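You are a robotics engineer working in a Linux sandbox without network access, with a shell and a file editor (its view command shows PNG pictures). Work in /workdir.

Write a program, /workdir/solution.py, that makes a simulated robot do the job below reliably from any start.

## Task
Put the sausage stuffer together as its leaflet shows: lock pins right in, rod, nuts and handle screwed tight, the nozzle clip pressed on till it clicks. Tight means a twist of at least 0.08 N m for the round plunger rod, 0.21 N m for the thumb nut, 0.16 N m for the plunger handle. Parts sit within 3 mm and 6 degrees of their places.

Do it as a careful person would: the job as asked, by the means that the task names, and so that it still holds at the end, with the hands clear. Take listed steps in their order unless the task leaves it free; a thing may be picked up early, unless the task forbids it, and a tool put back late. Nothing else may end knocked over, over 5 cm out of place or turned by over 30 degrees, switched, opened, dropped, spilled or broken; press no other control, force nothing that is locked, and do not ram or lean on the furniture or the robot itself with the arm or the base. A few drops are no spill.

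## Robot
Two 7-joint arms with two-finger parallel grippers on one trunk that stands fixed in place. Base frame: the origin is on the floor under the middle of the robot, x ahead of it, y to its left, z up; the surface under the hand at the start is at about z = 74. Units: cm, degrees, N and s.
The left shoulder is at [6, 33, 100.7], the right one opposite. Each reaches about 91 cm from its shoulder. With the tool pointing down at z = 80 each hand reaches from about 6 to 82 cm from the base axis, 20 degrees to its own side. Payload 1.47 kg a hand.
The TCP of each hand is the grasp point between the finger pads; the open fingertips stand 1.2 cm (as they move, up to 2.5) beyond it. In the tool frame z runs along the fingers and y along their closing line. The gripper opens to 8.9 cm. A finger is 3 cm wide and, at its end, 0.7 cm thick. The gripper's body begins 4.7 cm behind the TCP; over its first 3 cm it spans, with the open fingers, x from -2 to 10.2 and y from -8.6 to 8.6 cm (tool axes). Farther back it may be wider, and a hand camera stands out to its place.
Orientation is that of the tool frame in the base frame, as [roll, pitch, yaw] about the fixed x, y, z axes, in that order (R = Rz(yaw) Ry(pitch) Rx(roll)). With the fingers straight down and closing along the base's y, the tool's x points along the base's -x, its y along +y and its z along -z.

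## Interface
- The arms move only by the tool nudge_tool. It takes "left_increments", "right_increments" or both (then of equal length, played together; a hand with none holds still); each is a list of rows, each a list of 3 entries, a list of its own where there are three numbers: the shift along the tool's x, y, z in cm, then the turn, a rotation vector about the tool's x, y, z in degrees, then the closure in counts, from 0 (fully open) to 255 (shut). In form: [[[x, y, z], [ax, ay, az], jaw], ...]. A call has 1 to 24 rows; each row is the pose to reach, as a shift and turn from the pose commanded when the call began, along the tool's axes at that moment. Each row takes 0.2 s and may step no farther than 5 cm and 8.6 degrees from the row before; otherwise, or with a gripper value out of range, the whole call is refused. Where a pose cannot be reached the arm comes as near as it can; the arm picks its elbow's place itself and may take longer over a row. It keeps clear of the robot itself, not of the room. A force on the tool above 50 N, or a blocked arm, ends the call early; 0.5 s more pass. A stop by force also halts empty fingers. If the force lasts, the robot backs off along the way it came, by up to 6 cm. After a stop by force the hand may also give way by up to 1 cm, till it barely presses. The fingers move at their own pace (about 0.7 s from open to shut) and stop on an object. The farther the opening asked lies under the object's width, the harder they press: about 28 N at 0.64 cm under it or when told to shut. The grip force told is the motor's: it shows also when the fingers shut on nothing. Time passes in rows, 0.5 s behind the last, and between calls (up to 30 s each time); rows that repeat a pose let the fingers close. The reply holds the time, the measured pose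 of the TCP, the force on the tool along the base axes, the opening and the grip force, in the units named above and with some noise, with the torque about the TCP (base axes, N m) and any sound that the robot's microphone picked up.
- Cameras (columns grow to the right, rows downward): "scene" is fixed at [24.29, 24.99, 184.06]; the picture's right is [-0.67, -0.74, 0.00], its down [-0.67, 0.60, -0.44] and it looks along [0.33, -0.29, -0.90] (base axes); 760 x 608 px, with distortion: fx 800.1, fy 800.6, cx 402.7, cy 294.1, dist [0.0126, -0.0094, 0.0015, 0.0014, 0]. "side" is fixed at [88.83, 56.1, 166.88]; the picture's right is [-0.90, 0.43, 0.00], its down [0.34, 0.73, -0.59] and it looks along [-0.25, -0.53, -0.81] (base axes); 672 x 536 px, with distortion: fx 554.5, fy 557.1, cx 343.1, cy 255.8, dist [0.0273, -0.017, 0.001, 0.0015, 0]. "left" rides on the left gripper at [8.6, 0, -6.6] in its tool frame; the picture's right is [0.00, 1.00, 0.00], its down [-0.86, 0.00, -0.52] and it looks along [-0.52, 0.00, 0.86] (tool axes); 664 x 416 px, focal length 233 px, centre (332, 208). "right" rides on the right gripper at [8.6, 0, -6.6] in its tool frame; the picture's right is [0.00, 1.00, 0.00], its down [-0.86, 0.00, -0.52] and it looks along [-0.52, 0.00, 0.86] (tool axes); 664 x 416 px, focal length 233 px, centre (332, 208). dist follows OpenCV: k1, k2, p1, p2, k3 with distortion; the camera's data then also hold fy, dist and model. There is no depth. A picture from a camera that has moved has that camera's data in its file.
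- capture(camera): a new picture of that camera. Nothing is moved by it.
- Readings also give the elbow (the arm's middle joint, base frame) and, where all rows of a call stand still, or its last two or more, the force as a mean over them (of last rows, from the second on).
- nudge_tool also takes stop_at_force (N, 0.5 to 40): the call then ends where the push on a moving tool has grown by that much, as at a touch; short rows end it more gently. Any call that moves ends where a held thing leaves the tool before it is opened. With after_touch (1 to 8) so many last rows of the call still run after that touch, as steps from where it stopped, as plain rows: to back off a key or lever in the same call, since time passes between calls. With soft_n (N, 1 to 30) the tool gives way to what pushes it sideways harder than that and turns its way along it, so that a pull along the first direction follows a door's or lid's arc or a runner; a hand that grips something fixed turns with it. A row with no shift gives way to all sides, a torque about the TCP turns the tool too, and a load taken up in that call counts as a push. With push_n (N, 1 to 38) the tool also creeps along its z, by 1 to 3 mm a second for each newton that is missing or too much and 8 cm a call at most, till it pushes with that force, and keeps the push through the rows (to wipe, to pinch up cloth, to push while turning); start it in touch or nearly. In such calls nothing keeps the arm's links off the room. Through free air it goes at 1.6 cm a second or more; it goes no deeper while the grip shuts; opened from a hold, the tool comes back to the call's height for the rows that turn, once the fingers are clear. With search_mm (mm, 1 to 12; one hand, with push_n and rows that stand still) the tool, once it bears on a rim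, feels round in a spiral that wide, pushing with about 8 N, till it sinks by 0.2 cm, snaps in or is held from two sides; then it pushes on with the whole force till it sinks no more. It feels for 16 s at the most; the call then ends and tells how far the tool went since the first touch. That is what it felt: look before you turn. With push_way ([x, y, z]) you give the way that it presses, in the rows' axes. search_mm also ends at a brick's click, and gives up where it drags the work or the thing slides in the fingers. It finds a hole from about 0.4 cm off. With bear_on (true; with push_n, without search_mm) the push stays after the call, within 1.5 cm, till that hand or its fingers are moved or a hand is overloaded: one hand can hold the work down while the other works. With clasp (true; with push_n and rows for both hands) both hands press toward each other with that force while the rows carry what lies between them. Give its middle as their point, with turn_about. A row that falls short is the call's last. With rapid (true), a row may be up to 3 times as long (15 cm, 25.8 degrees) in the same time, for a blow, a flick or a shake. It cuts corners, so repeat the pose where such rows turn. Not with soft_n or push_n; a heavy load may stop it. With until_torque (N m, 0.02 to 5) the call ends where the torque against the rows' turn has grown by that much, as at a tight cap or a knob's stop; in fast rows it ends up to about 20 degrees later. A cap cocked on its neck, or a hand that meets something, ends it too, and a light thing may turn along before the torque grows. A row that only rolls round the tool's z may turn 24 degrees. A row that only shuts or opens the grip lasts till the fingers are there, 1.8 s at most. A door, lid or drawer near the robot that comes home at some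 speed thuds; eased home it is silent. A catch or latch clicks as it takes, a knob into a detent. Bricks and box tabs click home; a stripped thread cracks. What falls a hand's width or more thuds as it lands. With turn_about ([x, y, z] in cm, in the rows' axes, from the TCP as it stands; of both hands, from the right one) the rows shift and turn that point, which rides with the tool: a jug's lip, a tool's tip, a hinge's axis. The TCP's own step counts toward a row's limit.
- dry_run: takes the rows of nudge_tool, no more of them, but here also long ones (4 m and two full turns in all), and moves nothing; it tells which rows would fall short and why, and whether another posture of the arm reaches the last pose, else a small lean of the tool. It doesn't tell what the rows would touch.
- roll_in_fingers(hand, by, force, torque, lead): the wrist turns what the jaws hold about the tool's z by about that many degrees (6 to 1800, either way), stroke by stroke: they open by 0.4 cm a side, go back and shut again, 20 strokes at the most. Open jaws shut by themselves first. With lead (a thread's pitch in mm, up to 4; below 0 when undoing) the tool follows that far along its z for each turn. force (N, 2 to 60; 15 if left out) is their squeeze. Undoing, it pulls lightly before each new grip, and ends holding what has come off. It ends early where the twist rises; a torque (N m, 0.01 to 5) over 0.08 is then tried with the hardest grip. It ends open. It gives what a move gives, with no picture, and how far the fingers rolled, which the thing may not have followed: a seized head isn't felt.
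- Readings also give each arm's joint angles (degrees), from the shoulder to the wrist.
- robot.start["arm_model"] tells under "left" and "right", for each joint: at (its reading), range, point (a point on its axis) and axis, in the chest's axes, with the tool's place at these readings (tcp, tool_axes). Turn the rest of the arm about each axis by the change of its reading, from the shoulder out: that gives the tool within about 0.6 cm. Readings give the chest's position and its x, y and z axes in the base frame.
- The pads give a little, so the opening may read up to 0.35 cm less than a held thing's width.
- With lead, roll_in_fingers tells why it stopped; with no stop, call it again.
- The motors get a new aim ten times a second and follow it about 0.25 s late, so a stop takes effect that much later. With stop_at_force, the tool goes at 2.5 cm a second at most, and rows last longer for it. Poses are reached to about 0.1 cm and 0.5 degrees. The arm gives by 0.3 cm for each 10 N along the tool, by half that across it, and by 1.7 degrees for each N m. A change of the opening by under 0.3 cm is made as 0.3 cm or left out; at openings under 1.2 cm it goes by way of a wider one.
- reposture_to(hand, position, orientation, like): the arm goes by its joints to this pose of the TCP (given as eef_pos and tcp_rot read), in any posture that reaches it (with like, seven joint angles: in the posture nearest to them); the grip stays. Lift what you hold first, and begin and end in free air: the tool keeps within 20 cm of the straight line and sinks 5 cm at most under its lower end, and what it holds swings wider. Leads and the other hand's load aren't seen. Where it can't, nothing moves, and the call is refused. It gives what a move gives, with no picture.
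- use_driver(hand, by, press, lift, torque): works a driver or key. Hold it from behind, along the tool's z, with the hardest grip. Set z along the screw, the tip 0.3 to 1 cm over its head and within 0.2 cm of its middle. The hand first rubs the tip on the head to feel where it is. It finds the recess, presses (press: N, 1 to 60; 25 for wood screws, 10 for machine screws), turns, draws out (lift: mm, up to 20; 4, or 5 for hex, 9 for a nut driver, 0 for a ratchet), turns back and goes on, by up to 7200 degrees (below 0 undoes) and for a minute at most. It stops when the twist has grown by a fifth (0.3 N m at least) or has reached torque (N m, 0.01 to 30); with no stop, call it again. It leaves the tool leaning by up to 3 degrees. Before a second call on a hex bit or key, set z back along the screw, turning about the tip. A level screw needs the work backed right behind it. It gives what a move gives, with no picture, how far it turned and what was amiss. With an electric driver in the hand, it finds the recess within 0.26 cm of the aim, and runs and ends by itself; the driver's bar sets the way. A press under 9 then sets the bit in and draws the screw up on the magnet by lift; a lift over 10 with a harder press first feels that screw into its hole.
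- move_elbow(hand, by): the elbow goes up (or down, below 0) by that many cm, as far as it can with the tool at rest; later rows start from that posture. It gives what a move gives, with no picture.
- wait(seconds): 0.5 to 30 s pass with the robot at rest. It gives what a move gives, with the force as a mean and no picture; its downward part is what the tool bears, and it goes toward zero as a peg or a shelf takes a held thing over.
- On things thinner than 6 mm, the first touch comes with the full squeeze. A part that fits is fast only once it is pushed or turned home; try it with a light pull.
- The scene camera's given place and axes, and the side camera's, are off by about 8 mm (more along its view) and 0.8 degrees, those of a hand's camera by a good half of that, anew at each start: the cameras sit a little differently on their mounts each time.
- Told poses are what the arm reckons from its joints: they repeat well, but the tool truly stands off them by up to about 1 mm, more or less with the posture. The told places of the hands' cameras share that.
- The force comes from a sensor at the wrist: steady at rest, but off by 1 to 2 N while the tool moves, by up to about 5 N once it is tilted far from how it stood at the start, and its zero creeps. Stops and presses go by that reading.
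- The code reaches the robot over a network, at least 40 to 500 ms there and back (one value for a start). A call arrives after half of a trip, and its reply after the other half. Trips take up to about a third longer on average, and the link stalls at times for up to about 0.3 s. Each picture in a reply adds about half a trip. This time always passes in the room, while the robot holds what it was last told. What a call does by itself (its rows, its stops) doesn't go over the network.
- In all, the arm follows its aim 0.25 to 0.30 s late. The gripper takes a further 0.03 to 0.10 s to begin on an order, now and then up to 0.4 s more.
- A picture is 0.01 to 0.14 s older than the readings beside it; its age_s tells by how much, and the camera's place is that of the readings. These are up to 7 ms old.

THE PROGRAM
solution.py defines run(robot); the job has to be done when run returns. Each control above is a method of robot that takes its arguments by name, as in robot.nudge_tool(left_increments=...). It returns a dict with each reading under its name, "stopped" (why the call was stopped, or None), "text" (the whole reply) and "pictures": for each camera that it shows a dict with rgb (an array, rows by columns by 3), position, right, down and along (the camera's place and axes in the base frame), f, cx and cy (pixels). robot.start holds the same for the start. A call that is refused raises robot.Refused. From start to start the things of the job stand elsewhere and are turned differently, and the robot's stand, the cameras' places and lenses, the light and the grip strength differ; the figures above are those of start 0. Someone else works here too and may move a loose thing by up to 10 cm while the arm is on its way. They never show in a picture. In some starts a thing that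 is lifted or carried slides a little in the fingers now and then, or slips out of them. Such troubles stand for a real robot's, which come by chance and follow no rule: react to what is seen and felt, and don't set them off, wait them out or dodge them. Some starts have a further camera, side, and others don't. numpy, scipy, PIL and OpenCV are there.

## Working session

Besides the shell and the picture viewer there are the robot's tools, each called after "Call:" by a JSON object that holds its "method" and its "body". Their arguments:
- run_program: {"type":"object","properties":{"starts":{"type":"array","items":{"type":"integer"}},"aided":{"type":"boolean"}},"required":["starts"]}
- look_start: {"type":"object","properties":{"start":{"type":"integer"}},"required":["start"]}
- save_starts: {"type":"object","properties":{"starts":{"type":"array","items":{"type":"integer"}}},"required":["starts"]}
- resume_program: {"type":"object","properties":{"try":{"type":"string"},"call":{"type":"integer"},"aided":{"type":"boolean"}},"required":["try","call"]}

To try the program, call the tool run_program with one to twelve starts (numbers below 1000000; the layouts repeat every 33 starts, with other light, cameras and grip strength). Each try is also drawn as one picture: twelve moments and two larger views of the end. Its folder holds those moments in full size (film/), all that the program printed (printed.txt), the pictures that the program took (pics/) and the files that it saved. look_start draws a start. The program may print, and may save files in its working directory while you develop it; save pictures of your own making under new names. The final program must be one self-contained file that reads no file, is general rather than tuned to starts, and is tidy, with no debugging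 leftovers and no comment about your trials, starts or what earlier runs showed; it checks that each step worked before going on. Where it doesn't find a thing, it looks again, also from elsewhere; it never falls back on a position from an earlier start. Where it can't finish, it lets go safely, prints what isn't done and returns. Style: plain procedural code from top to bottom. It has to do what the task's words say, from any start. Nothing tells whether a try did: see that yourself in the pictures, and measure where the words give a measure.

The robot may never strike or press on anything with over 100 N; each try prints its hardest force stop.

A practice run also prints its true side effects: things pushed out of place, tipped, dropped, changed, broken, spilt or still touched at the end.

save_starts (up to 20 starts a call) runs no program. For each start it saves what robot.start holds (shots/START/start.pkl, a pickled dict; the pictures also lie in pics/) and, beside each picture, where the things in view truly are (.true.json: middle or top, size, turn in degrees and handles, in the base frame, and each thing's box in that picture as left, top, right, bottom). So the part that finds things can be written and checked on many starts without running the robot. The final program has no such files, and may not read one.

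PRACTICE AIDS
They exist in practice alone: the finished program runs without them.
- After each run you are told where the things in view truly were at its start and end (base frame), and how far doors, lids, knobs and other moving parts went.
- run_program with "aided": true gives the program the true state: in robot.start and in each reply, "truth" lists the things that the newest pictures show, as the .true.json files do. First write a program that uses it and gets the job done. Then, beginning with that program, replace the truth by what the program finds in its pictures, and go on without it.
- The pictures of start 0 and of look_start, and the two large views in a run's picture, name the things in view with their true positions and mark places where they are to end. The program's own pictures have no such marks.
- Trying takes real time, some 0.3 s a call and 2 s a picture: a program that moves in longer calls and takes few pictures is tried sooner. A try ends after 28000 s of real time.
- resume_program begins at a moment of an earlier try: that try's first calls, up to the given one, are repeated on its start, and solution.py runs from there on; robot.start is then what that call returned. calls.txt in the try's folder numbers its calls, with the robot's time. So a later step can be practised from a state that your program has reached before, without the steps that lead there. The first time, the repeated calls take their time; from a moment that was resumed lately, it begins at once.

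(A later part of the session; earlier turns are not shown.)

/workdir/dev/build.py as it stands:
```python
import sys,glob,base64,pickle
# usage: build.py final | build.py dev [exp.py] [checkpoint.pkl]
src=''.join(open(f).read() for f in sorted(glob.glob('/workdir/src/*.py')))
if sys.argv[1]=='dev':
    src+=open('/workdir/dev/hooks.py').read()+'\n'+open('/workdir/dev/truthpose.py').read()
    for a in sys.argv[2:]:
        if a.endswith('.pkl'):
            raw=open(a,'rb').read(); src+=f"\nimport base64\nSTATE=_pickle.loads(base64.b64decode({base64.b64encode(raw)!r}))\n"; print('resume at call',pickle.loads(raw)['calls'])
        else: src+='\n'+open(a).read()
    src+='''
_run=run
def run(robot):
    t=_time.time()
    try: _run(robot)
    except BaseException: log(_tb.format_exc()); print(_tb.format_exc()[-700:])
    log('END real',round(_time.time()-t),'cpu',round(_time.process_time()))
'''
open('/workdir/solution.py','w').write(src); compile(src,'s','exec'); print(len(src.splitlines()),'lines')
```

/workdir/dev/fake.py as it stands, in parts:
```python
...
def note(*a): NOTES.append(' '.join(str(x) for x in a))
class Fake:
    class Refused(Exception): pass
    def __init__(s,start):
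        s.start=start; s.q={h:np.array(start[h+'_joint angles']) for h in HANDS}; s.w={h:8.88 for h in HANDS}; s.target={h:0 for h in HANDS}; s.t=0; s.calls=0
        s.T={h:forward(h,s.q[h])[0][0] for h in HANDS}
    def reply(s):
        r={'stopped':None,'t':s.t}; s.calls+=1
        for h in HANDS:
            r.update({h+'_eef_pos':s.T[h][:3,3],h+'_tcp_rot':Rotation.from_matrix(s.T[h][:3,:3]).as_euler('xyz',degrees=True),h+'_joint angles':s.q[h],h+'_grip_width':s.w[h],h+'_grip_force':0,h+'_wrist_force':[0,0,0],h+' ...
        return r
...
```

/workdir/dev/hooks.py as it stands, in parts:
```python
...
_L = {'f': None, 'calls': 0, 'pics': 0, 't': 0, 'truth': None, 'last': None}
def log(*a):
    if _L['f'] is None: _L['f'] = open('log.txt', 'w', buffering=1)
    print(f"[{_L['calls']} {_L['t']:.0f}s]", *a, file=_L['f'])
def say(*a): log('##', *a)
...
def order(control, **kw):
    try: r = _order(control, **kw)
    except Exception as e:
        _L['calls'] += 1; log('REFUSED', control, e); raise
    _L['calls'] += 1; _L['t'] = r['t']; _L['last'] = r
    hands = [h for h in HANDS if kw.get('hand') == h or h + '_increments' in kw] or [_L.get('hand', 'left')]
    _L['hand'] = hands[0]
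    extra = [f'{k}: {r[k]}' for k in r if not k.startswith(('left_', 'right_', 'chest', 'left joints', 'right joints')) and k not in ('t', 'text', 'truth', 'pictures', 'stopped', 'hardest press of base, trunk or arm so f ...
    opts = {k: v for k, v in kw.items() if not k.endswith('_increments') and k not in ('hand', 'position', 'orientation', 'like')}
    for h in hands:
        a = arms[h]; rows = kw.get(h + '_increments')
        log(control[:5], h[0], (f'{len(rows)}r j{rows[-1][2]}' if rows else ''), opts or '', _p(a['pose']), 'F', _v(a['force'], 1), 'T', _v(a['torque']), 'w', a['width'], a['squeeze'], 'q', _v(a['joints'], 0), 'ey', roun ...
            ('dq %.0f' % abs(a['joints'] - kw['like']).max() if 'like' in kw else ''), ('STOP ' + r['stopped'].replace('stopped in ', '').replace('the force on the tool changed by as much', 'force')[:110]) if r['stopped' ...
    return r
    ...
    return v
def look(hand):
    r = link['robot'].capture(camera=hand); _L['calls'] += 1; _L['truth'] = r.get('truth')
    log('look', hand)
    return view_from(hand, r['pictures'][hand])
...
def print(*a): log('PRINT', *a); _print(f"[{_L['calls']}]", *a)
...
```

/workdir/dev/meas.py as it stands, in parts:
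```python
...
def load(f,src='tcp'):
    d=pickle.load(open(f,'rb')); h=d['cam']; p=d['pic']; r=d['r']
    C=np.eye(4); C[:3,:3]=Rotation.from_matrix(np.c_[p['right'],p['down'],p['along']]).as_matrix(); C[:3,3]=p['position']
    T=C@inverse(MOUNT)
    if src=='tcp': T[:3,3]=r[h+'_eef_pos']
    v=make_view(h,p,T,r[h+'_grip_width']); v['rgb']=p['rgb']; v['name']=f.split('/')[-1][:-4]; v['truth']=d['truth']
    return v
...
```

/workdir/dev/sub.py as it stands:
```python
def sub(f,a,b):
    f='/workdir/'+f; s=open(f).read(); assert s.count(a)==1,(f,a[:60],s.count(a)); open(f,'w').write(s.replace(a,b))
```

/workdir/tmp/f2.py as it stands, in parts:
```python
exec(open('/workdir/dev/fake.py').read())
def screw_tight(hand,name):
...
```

```bash
cd /workdir && python3 - <<'E'
exec(open('/workdir/dev/sub.py').read())
sub('dev/hooks.py','''    print(f"[{_L['calls']} {_L['t']:.0f}s]", *a, file=_L['f'])''','''    _L['f'].write(f"[{_L['calls']} {_L['t']:.0f}s] " + ' '.join(str(x) for x in a) + '\\n')''')
E
cat > dev/smoke.py <<'E'
# runs solution.py on the kinematic stand-in with the nearest saved pictures: catches Python errors
import sys,os,glob,pickle,runpy,shutil,numpy as np,cv2
shutil.rmtree('/workdir/tmp/smoke',ignore_errors=True); os.makedirs('/workdir/tmp/smoke'); os.chdir('/workdir/tmp/smoke')
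G={}; exec(open('/workdir/solution.py').read(),G)
src=open('/workdir/dev/fake.py').read(); F=dict(G); F['note']=lambda *a:None; exec(src[src.index('class Fake'):src.index('def look')],F)
V=[(pickle.load(open(f,'rb')),f) for f in sorted(glob.glob('/workdir/runs/035_start4/v0*.pkl'))]
class R(F['Fake']):
    def capture(s,camera):
        d,f=min((v for v in V if v[0]['hand']==camera),key=lambda v:G['apart'](v[0]['tool'],s.T[camera]))
        s.n=getattr(s,'n',0)+1
        if s.n>int(sys.argv[1]): raise KeyboardInterrupt
        r=s.reply(); r['pictures']={camera:dict(d['pic'],rgb=cv2.imread(f[:-3]+'png')[:,:,::-1].copy())}; return r
G['run'](R(pickle.load(open('/workdir/shots/4/start.pkl','rb'))))
E
python3 dev/build.py dev; time OMP_NUM_THREADS=1 python3 dev/smoke.py 40 | tail -n 12; grep -v " repos \| nudge \|look " tmp/smoke/log.txt | cut -c1-150 | head -70
```

```text
2328 lines
  File "<string>", line 2292, in keep_trying
  File "<string>", line 2171, in keep_trying
  File "<string>", line 1483, in survey
  File "<string>", line 1433, in find_lost
  File "<string>", line 1278, in close_views
  File "<string>", line 1257, in look_from
  File "<string>", line 2245, in look
  File "/workdir/dev/smoke.py", line 11, in capture
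    if s.n>int(sys.argv[1]): raise KeyboardInterrupt
                             ^^^^^^^^^^^^^^^^^^^^^^^
KeyboardInterrupt

[0 0s] CHECKPOINT survey
[20 48s] calibrated 0.57 8 left -0.19 0.55 0.37 -0.28 0.09 0.73 right -0.06 0.25 -0.31 0.38 0.38 -0.38 base 69.46 -3.62 73.97 | -0.0 0.0 -173.3
[20 48s] judged base 69.46 -3.62 73.96 | 0.1 -0.1 6.8 0.64
[20 48s] judged leaflet 1 78.61 48.99 74.00 | -0.6 -0.1 -0.8 0.79
[20 48s] judged leaflet 2 79.94 -8.35 73.84 | 1.0 -0.1 2.1 0.70
[20 48s] judged full_rack 73.36 20.55 73.97 | -0.1 -0.4 -179.8 0.66
[20 48s] judged barrel 35.07 -10.40 73.89 | 0.1 0.2 0.0 0.60
[20 48s] judged barrel 80.55 34.11 78.40 | -0.1 89.9 -89.8 0.80
[20 48s] find barrel 80.55 34.11 78.40 | -0.1 89.9 -89.8 cpu 23
[20 48s] judged piston 69.12 -22.29 73.96 | -0.1 -0.2 0.0 0.47
[20 48s] judged piston 68.84 51.55 77.72 | 179.9 37.1 -18.4 0.45
[20 48s] judged piston 68.30 52.69 78.21 | -175.5 40.3 -8.1 0.45
[20 48s] find piston NOT FOUND cpu 25
[20 48s] judged nozzle 68.60 54.19 76.83 | 0.0 -0.1 69.8 0.36
[20 48s] judged nozzle 80.03 -14.64 75.79 | -0.0 -6.0 93.0 0.39
[20 48s] judged nozzle 78.83 -7.65 76.98 | -2.5 -12.2 98.7 0.38
[20 48s] find nozzle NOT FOUND cpu 36
[20 48s] judged gasket 52.25 -22.21 75.16 | -0.1 0.1 -0.0 0.54
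[20 48s] judged gasket 52.33 -22.34 74.89 | 0.8 -0.7 0.0 0.51
[20 48s] judged gasket 52.24 -22.21 75.16 | -0.3 0.3 -0.0 0.54
[20 48s] find gasket NOT FOUND cpu 9
[20 48s] judged seal 53.20 -33.71 75.09 | 0.0 0.2 -0.0 0.50
[20 48s] judged seal 53.33 -33.99 74.75 | -0.3 -0.1 0.0 0.47
[20 48s] judged seal 53.20 -33.73 75.06 | -0.1 0.6 -0.0 0.51
[20 48s] find seal NOT FOUND cpu 9
[20 48s] judged crossbar 68.09 -43.93 73.83 | 0.1 -0.0 82.3 0.59
[20 48s] judged crossbar 67.08 -43.59 75.58 | 35.2 89.7 117.8 0.36
[20 48s] judged crossbar 68.09 -43.93 73.82 | 0.2 -0.1 82.3 0.59
[20 48s] find crossbar 68.09 -43.93 73.83 | 0.1 -0.0 82.3 cpu 27
[20 48s] judged handle 62.87 14.50 74.06 | 0.0 0.0 50.8 0.36
[20 48s] judged handle 62.17 13.62 75.14 | 103.7 89.8 154.8 0.47
[20 48s] judged handle 71.12 52.31 76.53 | 172.9 87.8 -7.8 0.38
[20 48s] find handle NOT FOUND cpu 26
[20 48s] judged clip 43.78 28.74 74.74 | 55.2 89.9 160.4 0.53
[20 48s] judged clip 43.97 28.06 75.37 | -0.1 -0.0 104.7 0.37
[20 48s] judged clip 43.66 28.46 75.06 | 133.5 87.3 -119.7 0.54
[20 48s] find clip NOT FOUND cpu 22
[20 48s] judged pin 1 50.13 5.67 74.88 | 0.0 -0.1 -12.5 0.80
[20 48s] find pin 1 50.13 5.67 74.88 | 0.0 -0.1 -12.5 cpu 3
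[20 48s] judged pin 2 54.56 0.86 74.84 | -0.0 -0.0 2.2 0.76
[20 48s] find pin 2 54.56 0.86 74.84 | -0.0 -0.0 2.2 cpu 3
[20 48s] judged nut 1 49.50 -1.66 74.02 | 0.0 -0.0 0.0 0.80
[20 48s] find nut 1 49.50 -1.66 74.02 | 0.0 -0.0 0.0 cpu 3
[20 48s] judged nut 2 57.26 -5.45 73.98 | 0.0 0.0 0.0 0.57
[20 48s] judged nut 2 58.36 -5.58 75.38 | -0.4 90.0 170.9 0.37
[20 48s] judged nut 2 49.78 -1.74 76.44 | 1.3 85.9 148.1 0.34
[20 48s] find nut 2 57.26 -5.45 73.98 | 0.0 0.0 0.0 cpu 18
[40 99s] judged piston 69.12 -22.29 73.96 | -0.1 -0.2 0.0 0.47
[40 99s] judged piston 68.84 51.55 77.72 | 179.9 37.1 -18.4 0.45
[40 99s] judged piston 68.30 52.69 78.21 | -175.5 40.3 -8.1 0.45
[40 99s] find piston NOT FOUND cpu 29
[40 99s] judged nozzle 68.60 54.19 76.83 | 0.0 -0.1 69.8 0.36
[40 99s] judged nozzle 80.03 -14.64 75.79 | -0.0 -6.0 93.0 0.39
[40 99s] judged nozzle 78.83 -7.65 76.98 | -2.5 -12.2 98.7 0.38
[40 99s] find nozzle NOT FOUND cpu 36
[40 99s] judged gasket 52.25 -22.21 75.16 | -0.1 0.1 -0.0 0.54
[40 99s] judged gasket 52.33 -22.34 74.89 | 0.8 -0.7 0.0 0.51
[40 99s] judged gasket 52.24 -22.21 75.16 | -0.3 0.3 -0.0 0.54
[40 99s] find gasket NOT FOUND cpu 10
[40 99s] judged seal 53.20 -33.71 75.09 | 0.0 0.2 -0.0 0.50
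[40 99s] judged seal 53.33 -33.99 74.75 | -0.3 -0.1 0.0 0.47
[40 99s] judged seal 53.20 -33.73 75.06 | -0.1 0.6 -0.0 0.51
[40 99s] find seal NOT FOUND cpu 9
[40 99s] judged handle 62.87 14.50 74.06 | 0.0 0.0 50.8 0.36
[40 99s] judged handle 62.17 13.62 75.14 | 103.7 89.8 154.8 0.47
[40 99s] judged handle 71.12 52.31 76.53 | 172.9 87.8 -7.8 0.38
[40 99s] find handle NOT FOUND cpu 29
[40 99s] judged clip 43.78 28.74 74.74 | 55.2 89.9 160.4 0.53
[40 99s] judged clip 43.97 28.06 75.37 | -0.1 -0.0 104.7 0.37
[40 99s] judged clip 43.66 28.46 75.06 | 133.5 87.3 -119.7 0.54
real	6m43.272s
user	6m39.991s
sys	0m0.583s
```

```bash
cd /workdir; wc -l src/*; ls dev; ls runs | tail -20
```

```text
    17 src/00_head.py
   223 src/10_geom.py
   109 src/20_parts.py
   153 src/25_arm.py
   152 src/30_vision.py
   250 src/40_motion.py
   113 src/50_sight.py
   229 src/60_grasp.py
    53 src/65_survey.py
   192 src/66_locate.py
   297 src/70_handling.py
   288 src/80_steps.py
   127 src/90_run.py
  2203 total
a.py
b.py
build.py
c.py
col.py
common.py
dims.py
e.py
exp1.py
exp2.py
fake.py
hooks.py
k.py
l.sh
lib.py
m.py
meas.py
meas1.py
meas2.py
models0.py
smoke.py
sub.py
tr.py
truthpose.py
v.py
x0.py
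029_start8
030_start8
031_start8
032_start8
033_start8
034_start0
034_start1
034_start2
035_start1
035_start11
035_start15
035_start18
035_start27
035_start28
035_start4
035_start9
036_start2
036_start24
036_start4
036_start8
```

```bash
cd /workdir; cat src/00_head* src/10_geom* src/20_parts*
```

```text
"""Assemble the sausage stuffer in the order of its leaflet.

Every part is described by a few boxes and tubes. The hand cameras find the parts by
fitting these shapes to the edges in their pictures, and the same shapes keep the
hands and arms clear of things. Units: cm, degrees, N. Poses are 4 x 4 matrices.
"""
import contextlib
import functools
import itertools

import cv2
import numpy as np
from scipy.spatial.transform import Rotation

HANDS = ("left", "right")
OTHER = {"left": "right", "right": "left"}
X, Y, Z = np.eye(3)


# ---------------------------------------------------------------- poses

def shift(x=0.0, y=0.0, z=0.0):
    pose = np.eye(4)
    pose[:3, 3] = x, y, z
    return pose


def turn(x=0.0, y=0.0, z=0.0):
    """The pose that turns by a rotation vector."""
    pose = np.eye(4)
    angle = np.sqrt(x * x + y * y + z * z)
    if angle > 1e-9:
        cross = np.array([[0, -z, y], [z, 0, -x], [-y, x, 0]]) / angle
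        angle = np.radians(angle)
        pose[:3, :3] += np.sin(angle) * cross + (1 - np.cos(angle)) * cross @ cross
    return pose


def inverse(pose):
    back = np.eye(4)
    back[:3, :3] = pose[:3, :3].T
    back[:3, 3] = -pose[:3, :3].T @ pose[:3, 3]
    return back


def apply(pose, points):
    return np.asarray(points, float) @ pose[:3, :3].T + pose[:3, 3]


def stepped(pose, step):
    """A pose after a shift and a turn, six numbers along its own axes."""
    return pose @ shift(*step[:3]) @ turn(*step[3:])


def step_between(start, end):
    change = inverse(start) @ end
    return np.r_[change[:3, 3], Rotation.from_matrix(change[:3, :3]).as_rotvec(degrees=True)]


def apart(one, two):
    """How far two poses differ; twelve degrees count as one centimetre."""
    return np.linalg.norm(step_between(one, two) / (1, 1, 1, 12, 12, 12))


def unit(vectors):
    vectors = np.asarray(vectors, float)
    return vectors / (np.linalg.norm(vectors, axis=-1, keepdims=True) + 1e-12)


def aimed(place, z, x):
    """The pose at a place whose z axis is given and whose x axis is as near to x as can be."""
    pose = shift(*place)
    y = unit(np.cross(z, x))
    pose[:3, :3] = np.c_[np.cross(y, unit(z)), y, unit(z)]
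    return pose


def heading(vector):
    return np.degrees(np.arctan2(vector[1], vector[0]))


def wrapped(angle, period=360.0):
    return (angle + period / 2) % period - period / 2


def ramp(values, zero, one):
    return np.clip((values - zero) / (one - zero), 0, 1)


def angle_between(one, two):
    return np.degrees(np.arccos(np.clip(unit(one) @ unit(two), -1, 1)))


# ---------------------------------------------------------------- shapes
# A shape holds points on its edges and the solids it is made of. An edge point is a row of
# place, tangent, the normals of its two faces, the radius of its rounding, and its colour.
# A solid is a row of its inverse pose, half sizes, outer radius and bore radius.

STEEL, RED, YELLOW, BLUE, BLACK, WHITE = range(6)
EDGE_STEP = 0.3


def edge_rows(place, tangent, first, second, radius, colour):
    rows = np.zeros((len(place), 14))
    rows[:, 0:3], rows[:, 3:6], rows[:, 6:9], rows[:, 9:12] = place, tangent, first, second
    rows[:, 12], rows[:, 13] = radius, colour
    return rows


def straight_edge(start, end, first, second, radius, colour):
    start, end = np.array(start, float), np.array(end, float)
    count = max(2, int(np.linalg.norm(end - start) / EDGE_STEP))
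    share = (np.arange(count)[:, None] + 0.5) / count
    radius = np.interp(share[:, 0], (0, 1), np.broadcast_to(radius, 2))
    return edge_rows(start + share * (end - start), unit(end - start), first, second, radius, colour)


def round_edge(radius, height, first, second, colour):
    """A circle about z between two faces whose normals rise from the outward direction by these angles."""
    count = max(14, int(2 * np.pi * radius / EDGE_STEP))
    angle = np.arange(count) * 2 * np.pi / count
    out = np.c_[np.cos(angle), np.sin(angle), np.zeros(count)]
    normals = [np.cos(rise) * out + np.sin(rise) * Z for rise in np.radians([first, second])]
    return edge_rows(radius * out + height * Z, np.cross(Z, out), *normals, 0, colour)


def shape(edges, middle=None, half=None, radius=99.0, bore=0.0):
    solids = np.zeros((0, 17))
    if half is not None:
        solids = np.r_[shift(*-np.array(middle, float))[:3].ravel(), half, radius, bore][None]
    return {"edges": np.vstack(edges) if edges else np.zeros((0, 14)), "solids": solids}


def box(xs, ys, zs, colour=None, bevel=0.0):
    """A box between these limits. Without a colour it only takes up room."""
    limits = np.sort(np.array([xs, ys, zs], float))
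    middle, half = limits.mean(1), np.diff(limits)[:, 0] / 2
    edges = []
    for along, one, two in itertools.product(range(3) if colour is not None else (), (-1, 1), (-1, 1)):
        axes = np.roll(np.eye(3), -along, 0) * [[1], [one], [two]]
        corner, reach = middle + (axes[1] + axes[2]) * (half - bevel), axes[0] * (half - bevel)
        edges.append(straight_edge(corner - reach, corner + reach, axes[1], axes[2], bevel, colour))
    return shape(edges, middle, half - 0.3 * bevel)


def tube(radius, low, high, colour=None, bore=0.0, top=None, chamfer=0.0):
    """A cylinder about z; with top, a cone that ends at that radius."""
    top, neck = radius if top is None else top, high - chamfer
    edges = []
    if colour is not None:
        edges = [round_edge(radius, low, 0, -90, colour), round_edge(top, neck, 0, 45 if chamfer else 90, colour),
                 straight_edge(low * Z, neck * Z, 0, 0, (radius, top), colour), straight_edge(neck * Z, low * Z, 0, 0, (top, radius), colour)]
        edges += [round_edge(top - chamfer, high, 45, 90, colour)] if chamfer else []
        edges += [round_edge(bore, low, 180, -90, colour), round_edge(bore, high, 180, 90, colour)] if bore else []
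    least = min(radius, top)
    body = shape(edges, (low + neck) / 2 * Z, (least, least, (neck - low) / 2), least, bore)
    return joined(body, tube(top - chamfer, neck - chamfer, high, bore=bore)) if chamfer else body


def hexagon(flats, low, high, colour):
    """A six-sided prism about z with two corners on the y axis."""
    edges = []
    for angle in range(0, 360, 60):
        spin, side = turn(z=angle), flats / 2 / np.sqrt(3)
        face, next_face = spin[:3, 0], turn(z=angle + 60)[:3, 0]
        a, b, c, d = apply(spin, [(flats / 2, y, z) for z in (low, high) for y in (-side, side)])
        edges += [straight_edge(a, b, face, (0, 0, -1), 0, colour), straight_edge(c, d, face, (0, 0, 1), 0, colour),
                  straight_edge(b, d, face, next_face, 0, colour)]
    return shape(edges, (0, 0, (low + high) / 2), (flats / 2, flats / 2, (high - low) / 2), flats / 2)


def spot(radius, height=0.0, face=1):
    """The rim of a hole or a round mark on a face that looks along face * z."""
    return shape([round_edge(radius, height, 90 * face, 90 * face, STEEL)])


def patch(xs, ys, height):
    """The rim of a square hole or a label on a face that looks along z."""
    corners = [(xs[i], ys[j], height) for i, j in ((0, 0), (1, 0), (1, 1), (0, 1))]
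    return shape([straight_edge(corners[k - 1], corners[k], (0, 0, 1), (0, 0, 1), 0, STEEL) for k in range(4)])


def moved_solids(solids, pose):
    solids = solids.copy()
    solids[:, :12] = (solids[:, :12].reshape(-1, 3, 4) @ inverse(pose)).reshape(-1, 12)
    return solids


def moved(model, pose):
    edges = model["edges"].copy()
    edges[:, :12] = (edges[:, :12].reshape(-1, 4, 3) @ pose[:3, :3].T).reshape(-1, 12)
    edges[:, :3] += pose[:3, 3]
    return {"edges": edges, "solids": moved_solids(model["solids"], pose)}


def joined(*models):
    return {key: np.vstack([model[key] for model in models]) for key in ("edges", "solids")}


def into_solids(solids, points):
    frames = solids[:, :12].reshape(-1, 3, 4)
    return frames[:, :, :3] @ np.asarray(points, float).T + frames[:, :, 3:]


def distances(solids, points):
    """How far each solid is from each point; below zero where the point is inside."""
    local = into_solids(solids, points)
    radial = np.hypot(local[:, 0], local[:, 1])
    x, y, z = (np.abs(local) - solids[:, 12:15, None]).transpose(1, 0, 2)
    is_tube, bore = solids[:, 15, None] < 99, np.where(solids[:, 16, None] > 0, solids[:, 16, None], -99)
    x, y = np.where(is_tube, np.maximum(radial - solids[:, 15, None], bore - radial), x), np.where(is_tube, -99, y)
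    return np.sqrt(np.maximum(x, 0) ** 2 + np.maximum(y, 0) ** 2 + np.maximum(z, 0) ** 2) + np.minimum(np.maximum(np.maximum(x, y), z), 0)


def gap(solids, balls):
    """The least room, up to 4 cm, between the solids and balls given as rows of centre and radius."""
    middle = balls[:, :3].mean(0)
    size = (np.linalg.norm(balls[:, :3] - middle, axis=1) + balls[:, 3]).max()
    near = solids[distances(solids, [middle])[:, 0] < size + 4]
    return (distances(near, balls[:, :3]) - balls[:, 3]).min(initial=4.0)


def hidden(solids, eye, points, margin=0.04, beyond=1.0):
    """Which sight lines from the eye to the points pass through a solid."""
    if not len(solids) or not len(points):
        return np.zeros(len(points), bool)
    start = into_solids(solids, [eye])
    way = into_solids(solids, points) - start + 1e-9
    half = solids[:, 12:15, None] - margin
    one, two = (-half - start) / way, (half - start) / way
    enter = np.maximum(np.minimum(one, two).max(1), 0)
    leave = np.minimum(np.maximum(one, two).min(1), beyond)
    flat = way[:, 0] ** 2 + way[:, 1] ** 2
    middle = -(start[:, 0] * way[:, 0] + start[:, 1] * way[:, 1]) / flat
    miss = start[:, 0] ** 2 + start[:, 1] ** 2 - middle ** 2 * flat
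    outer = np.sqrt(np.maximum((solids[:, 15, None] - margin) ** 2 - miss, 0) / flat)
    inner = np.sqrt(np.maximum((solids[:, 16, None] + margin) ** 2 - miss, 0) / flat)
    enter, leave = np.maximum(enter, middle - outer), np.minimum(leave, middle + outer)
    in_bore = (solids[:, 16, None] > 0) & (enter > middle - inner) & (leave < middle + inner)
    return ((enter < leave) & ~in_bore).any(0)


# ---------------------------------------------------------------- the kit
# Each part's axes lie as the base's do once it is fitted: z up, x away from the nozzle.

BENCH = 74.0
FORWARD, BACKWARD = turn(y=90), turn(y=-90)
SIDES = (1, -1)


def both_sides(model):
    return joined(model, moved(model, turn(z=180)))


def base_shape():
    pieces = [box((-6.6, 6.6), (-10.8, 10.8), (0.24, 1.5), RED, 0.55), box((-6.6, 6.6), (-10.8, 10.8), (0, 1.0)),
              tube(4.7, 1.5, 6.0, RED), tube(4.0, 6.0, 7.4, STEEL, chamfer=0.21), spot(1.07, 7.4),
              patch((-6.1, -4.46), (-9.12, -4.08), 1.5), box((-5.0, -4.0), (-2.39, 2.39), (1.5, 5.7), RED),
              moved(spot(0.86, 5.0), shift(z=3.8) @ BACKWARD)]
    socket = joined(box((-1.2, 1.2), (-1.2, 1.2), (1.5, 4.8), RED), patch((-0.73, 0.73), (-0.73, 0.73), 4.8),
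                    moved(spot(0.31, 1.2), shift(z=3.6) @ BACKWARD))
    for side in SIDES:
        pieces += [moved(socket, shift(y=8.2 * side)), box((-6.0, -5.52), (1.25 * side, 2.39 * side), (1.5, 5.7), RED),
                   box((-5.52, -5.0), (1.9 * side, 2.39 * side), (1.5, 5.7), RED)]
    return joined(*pieces)


def leaflet_shape():
    """A leaning board on a flat foot. Only its lower edges stand out from what is behind it."""
    board = moved(box((0, 0.3), (-21.5, 21.5), (0, 30.7), WHITE), shift(z=0.2) @ turn(y=31))
    return joined(dict(board, edges=board["edges"][board["edges"][:, 2] < 7]), box((0, 18), (-21.5, 21.5), (0, 0.3)), box((9, 18), (-20, 20), (0, 13)))


def rack_shape():
    cup = joined(box((-1.37, 1.37), (-1.37, 1.37), (0.8, 4.0), STEEL), patch((-0.84, 0.84), (-0.84, 0.84), 4.0))
    return joined(box((-3.44, 3.44), (-7.45, 7.45), (0, 0.8), STEEL), *(moved(cup, shift(y=y)) for y in (-5, 0, 5)))


SHAPES = {
    "base": base_shape(),
    "gasket": tube(4.72, 0, 0.58, YELLOW, bore=4.09),
    "piston": joined(tube(3.96, 0.05, 0.98, WHITE), tube(3.25, 0.98, 2.0, WHITE, chamfer=0.17), tube(1.2, 2.0, 3.37, WHITE),
                     tube(0.25, 3.37, 4.55, STEEL)),
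    "seal": tube(4.0, 0, 0.78, BLUE, bore=3.33),
    "rod": joined(tube(0.7, 0, 11.4, STEEL), tube(0.25, 11.4, 12.7, STEEL)),
    "barrel": tube(4.35, 0, 10.0, STEEL, bore=4.07),
    "post": joined(box((-0.7, 0.7), (-0.7, 0.7), (0, 16.45), STEEL), tube(0.37, 16.45, 19.05, STEEL),
                   both_sides(moved(spot(0.3, 0.7), shift(z=2.1) @ BACKWARD))),
    "pin": moved(joined(hexagon(1.63, 0, 2.0, YELLOW), tube(0.2, 2.0, 5.0, STEEL)), FORWARD),
    "crossbar": joined(box((-1.6, 1.6), (-9.8, 9.8), (0, 1.38), RED, 0.06), spot(0.8, 1.38),
                       both_sides(moved(spot(0.5, 1.38), shift(y=8.2)))),
    "nut": joined(tube(1.47, 0.55, 1.77, BLACK), tube(0.94, 0, 0.55, BLACK), spot(0.41, 1.77), spot(0.41, 0, -1)),
    "handle": joined(box((-1.02, 1.02), (-4.75, 4.75), (1.42, 3.14), BLACK, 0.4), tube(1.08, 0, 1.42, BLACK), spot(0.31, 0, -1),
                     both_sides(box((-1.0, 1.0), (2.93, 4.75), (0, 1.42), BLACK, 0.48))),
    "nozzle": moved(joined(tube(1.8, 0, 0.42, WHITE), tube(1.18, 0.42, 9.22, WHITE, top=0.835), spot(0.65, 9.22)), BACKWARD),
    "clip": joined(box((-0.69, 0.69), (-2.95, 2.95), (0, 1.38), BLACK, 0.14), both_sides(box((-0.66, 0.66), (2.49, 2.95), (-1.39, 0), BLACK))),
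    "rack": rack_shape(),
    "leaflet": leaflet_shape(),
    "unknown": joined(box((28, 100), (-54, 54), (0, 22)), box((74, 100), (-35, 35), (0, 32))),
    "missing": tube(14, -30, 0),
    "rails": both_sides(box((1.3, 2.1), (-11.0, 11.0), (0, 1.2))),
    "cradle": joined(box((-7.7, 0.3), (-2.0, 2.0), (0, 0.6)), *(box((x - 0.4, x + 0.4), (-1.8, 1.8), (0, 2.6)) for x in (-1.1, -6.9))),
}
IN_RACK = {"post 1": shift(0, 5, 0.8), "rod": shift(0, 0, 0.8), "post 2": shift(0, -5, 0.8)}
SHAPES["full_rack"] = joined(SHAPES["rack"], *(moved(SHAPES[name.split()[0]], pose) for name, pose in IN_RACK.items()))

SEATS = {
    "base": np.eye(4), "gasket": shift(z=6.0), "piston": shift(z=7.4), "seal": shift(z=8.4), "rod": shift(z=10.8), "barrel": shift(z=6.58),
    "post 1": shift(0, 8.2, 1.5), "post 2": shift(0, -8.2, 1.5), "pin 1": shift(-3.2, 8.2, 3.6), "pin 2": shift(-3.2, -8.2, 3.6),
    "crossbar": shift(z=17.95), "nut 1": shift(0, 8.2, 19.33), "nut 2": shift(0, -8.2, 19.33), "handle": shift(z=22.2),
    "nozzle": shift(-5.05, 0, 3.8), "clip": shift(-5.48, 0, 5.76),
}

STEPS = ("gasket", "piston", "seal", "rod", "barrel", "post 2", "post 1", "pin 1", "pin 2", "crossbar", "nut 1", "nut 2", "handle", "nozzle", "clip")

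ROUND = [turn(z=angle) for angle in range(0, 360, 15)]
TWO_WAYS = [np.eye(4), turn(z=180)]
SYMMETRIES = {"gasket": ROUND, "piston": ROUND, "seal": ROUND, "rod": ROUND, "barrel": ROUND, "nut": ROUND, "base": ROUND,
              "post": TWO_WAYS, "crossbar": TWO_WAYS, "handle": TWO_WAYS, "clip": TWO_WAYS, "full_rack": TWO_WAYS,
              "pin": [turn(x=angle) for angle in range(0, 360, 60)], "nozzle": [turn(x=angle) for angle in range(0, 360, 30)]}

# The ways in which a part can lie on the bench, as rotation vectors, the handiest first.
RESTS = {"rod": [(0, 90, 0)], "post": [(0, 90, 0)], "nozzle": [(0, -6, 0), (0, 90, 0)],
         "handle": [(0, 0, 0), (0, 90, 0), (0, 180, 0)], "clip": [(0, 90, 0), (0, 0, 0), (0, 180, 0)],
         "nut": [(0, 0, 0), (0, 90, 0), (0, 180, 0)], "barrel": [(0, 0, 0), (0, 90, 0)], "crossbar": [(0, 0, 0), (0, 90, 0)],
         "piston": [(0, 0, 0), (0, 143, 0)]}


def kind_of(name):
    return name.split()[0]


def shape_of(name):
    return SHAPES[kind_of(name)]


def middle_of(name):
    edges = shape_of(name)["edges"][:, :3]
    return (edges.min(0) + edges.max(0)) / 2


def resting(name, pose):
    """The pose of a part that is turned so and lies on the bench with its middle over the origin."""
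    middle = apply(pose, middle_of(name))
    return shift(-middle[0], -middle[1], BENCH - apply(pose, part_skin(kind_of(name))[:, :3])[:, 2].min()) @ pose


def rests_of(name):
    return [resting(name, turn(*angles)) for angles in RESTS.get(kind_of(name), [(0, 0, 0)])]
```

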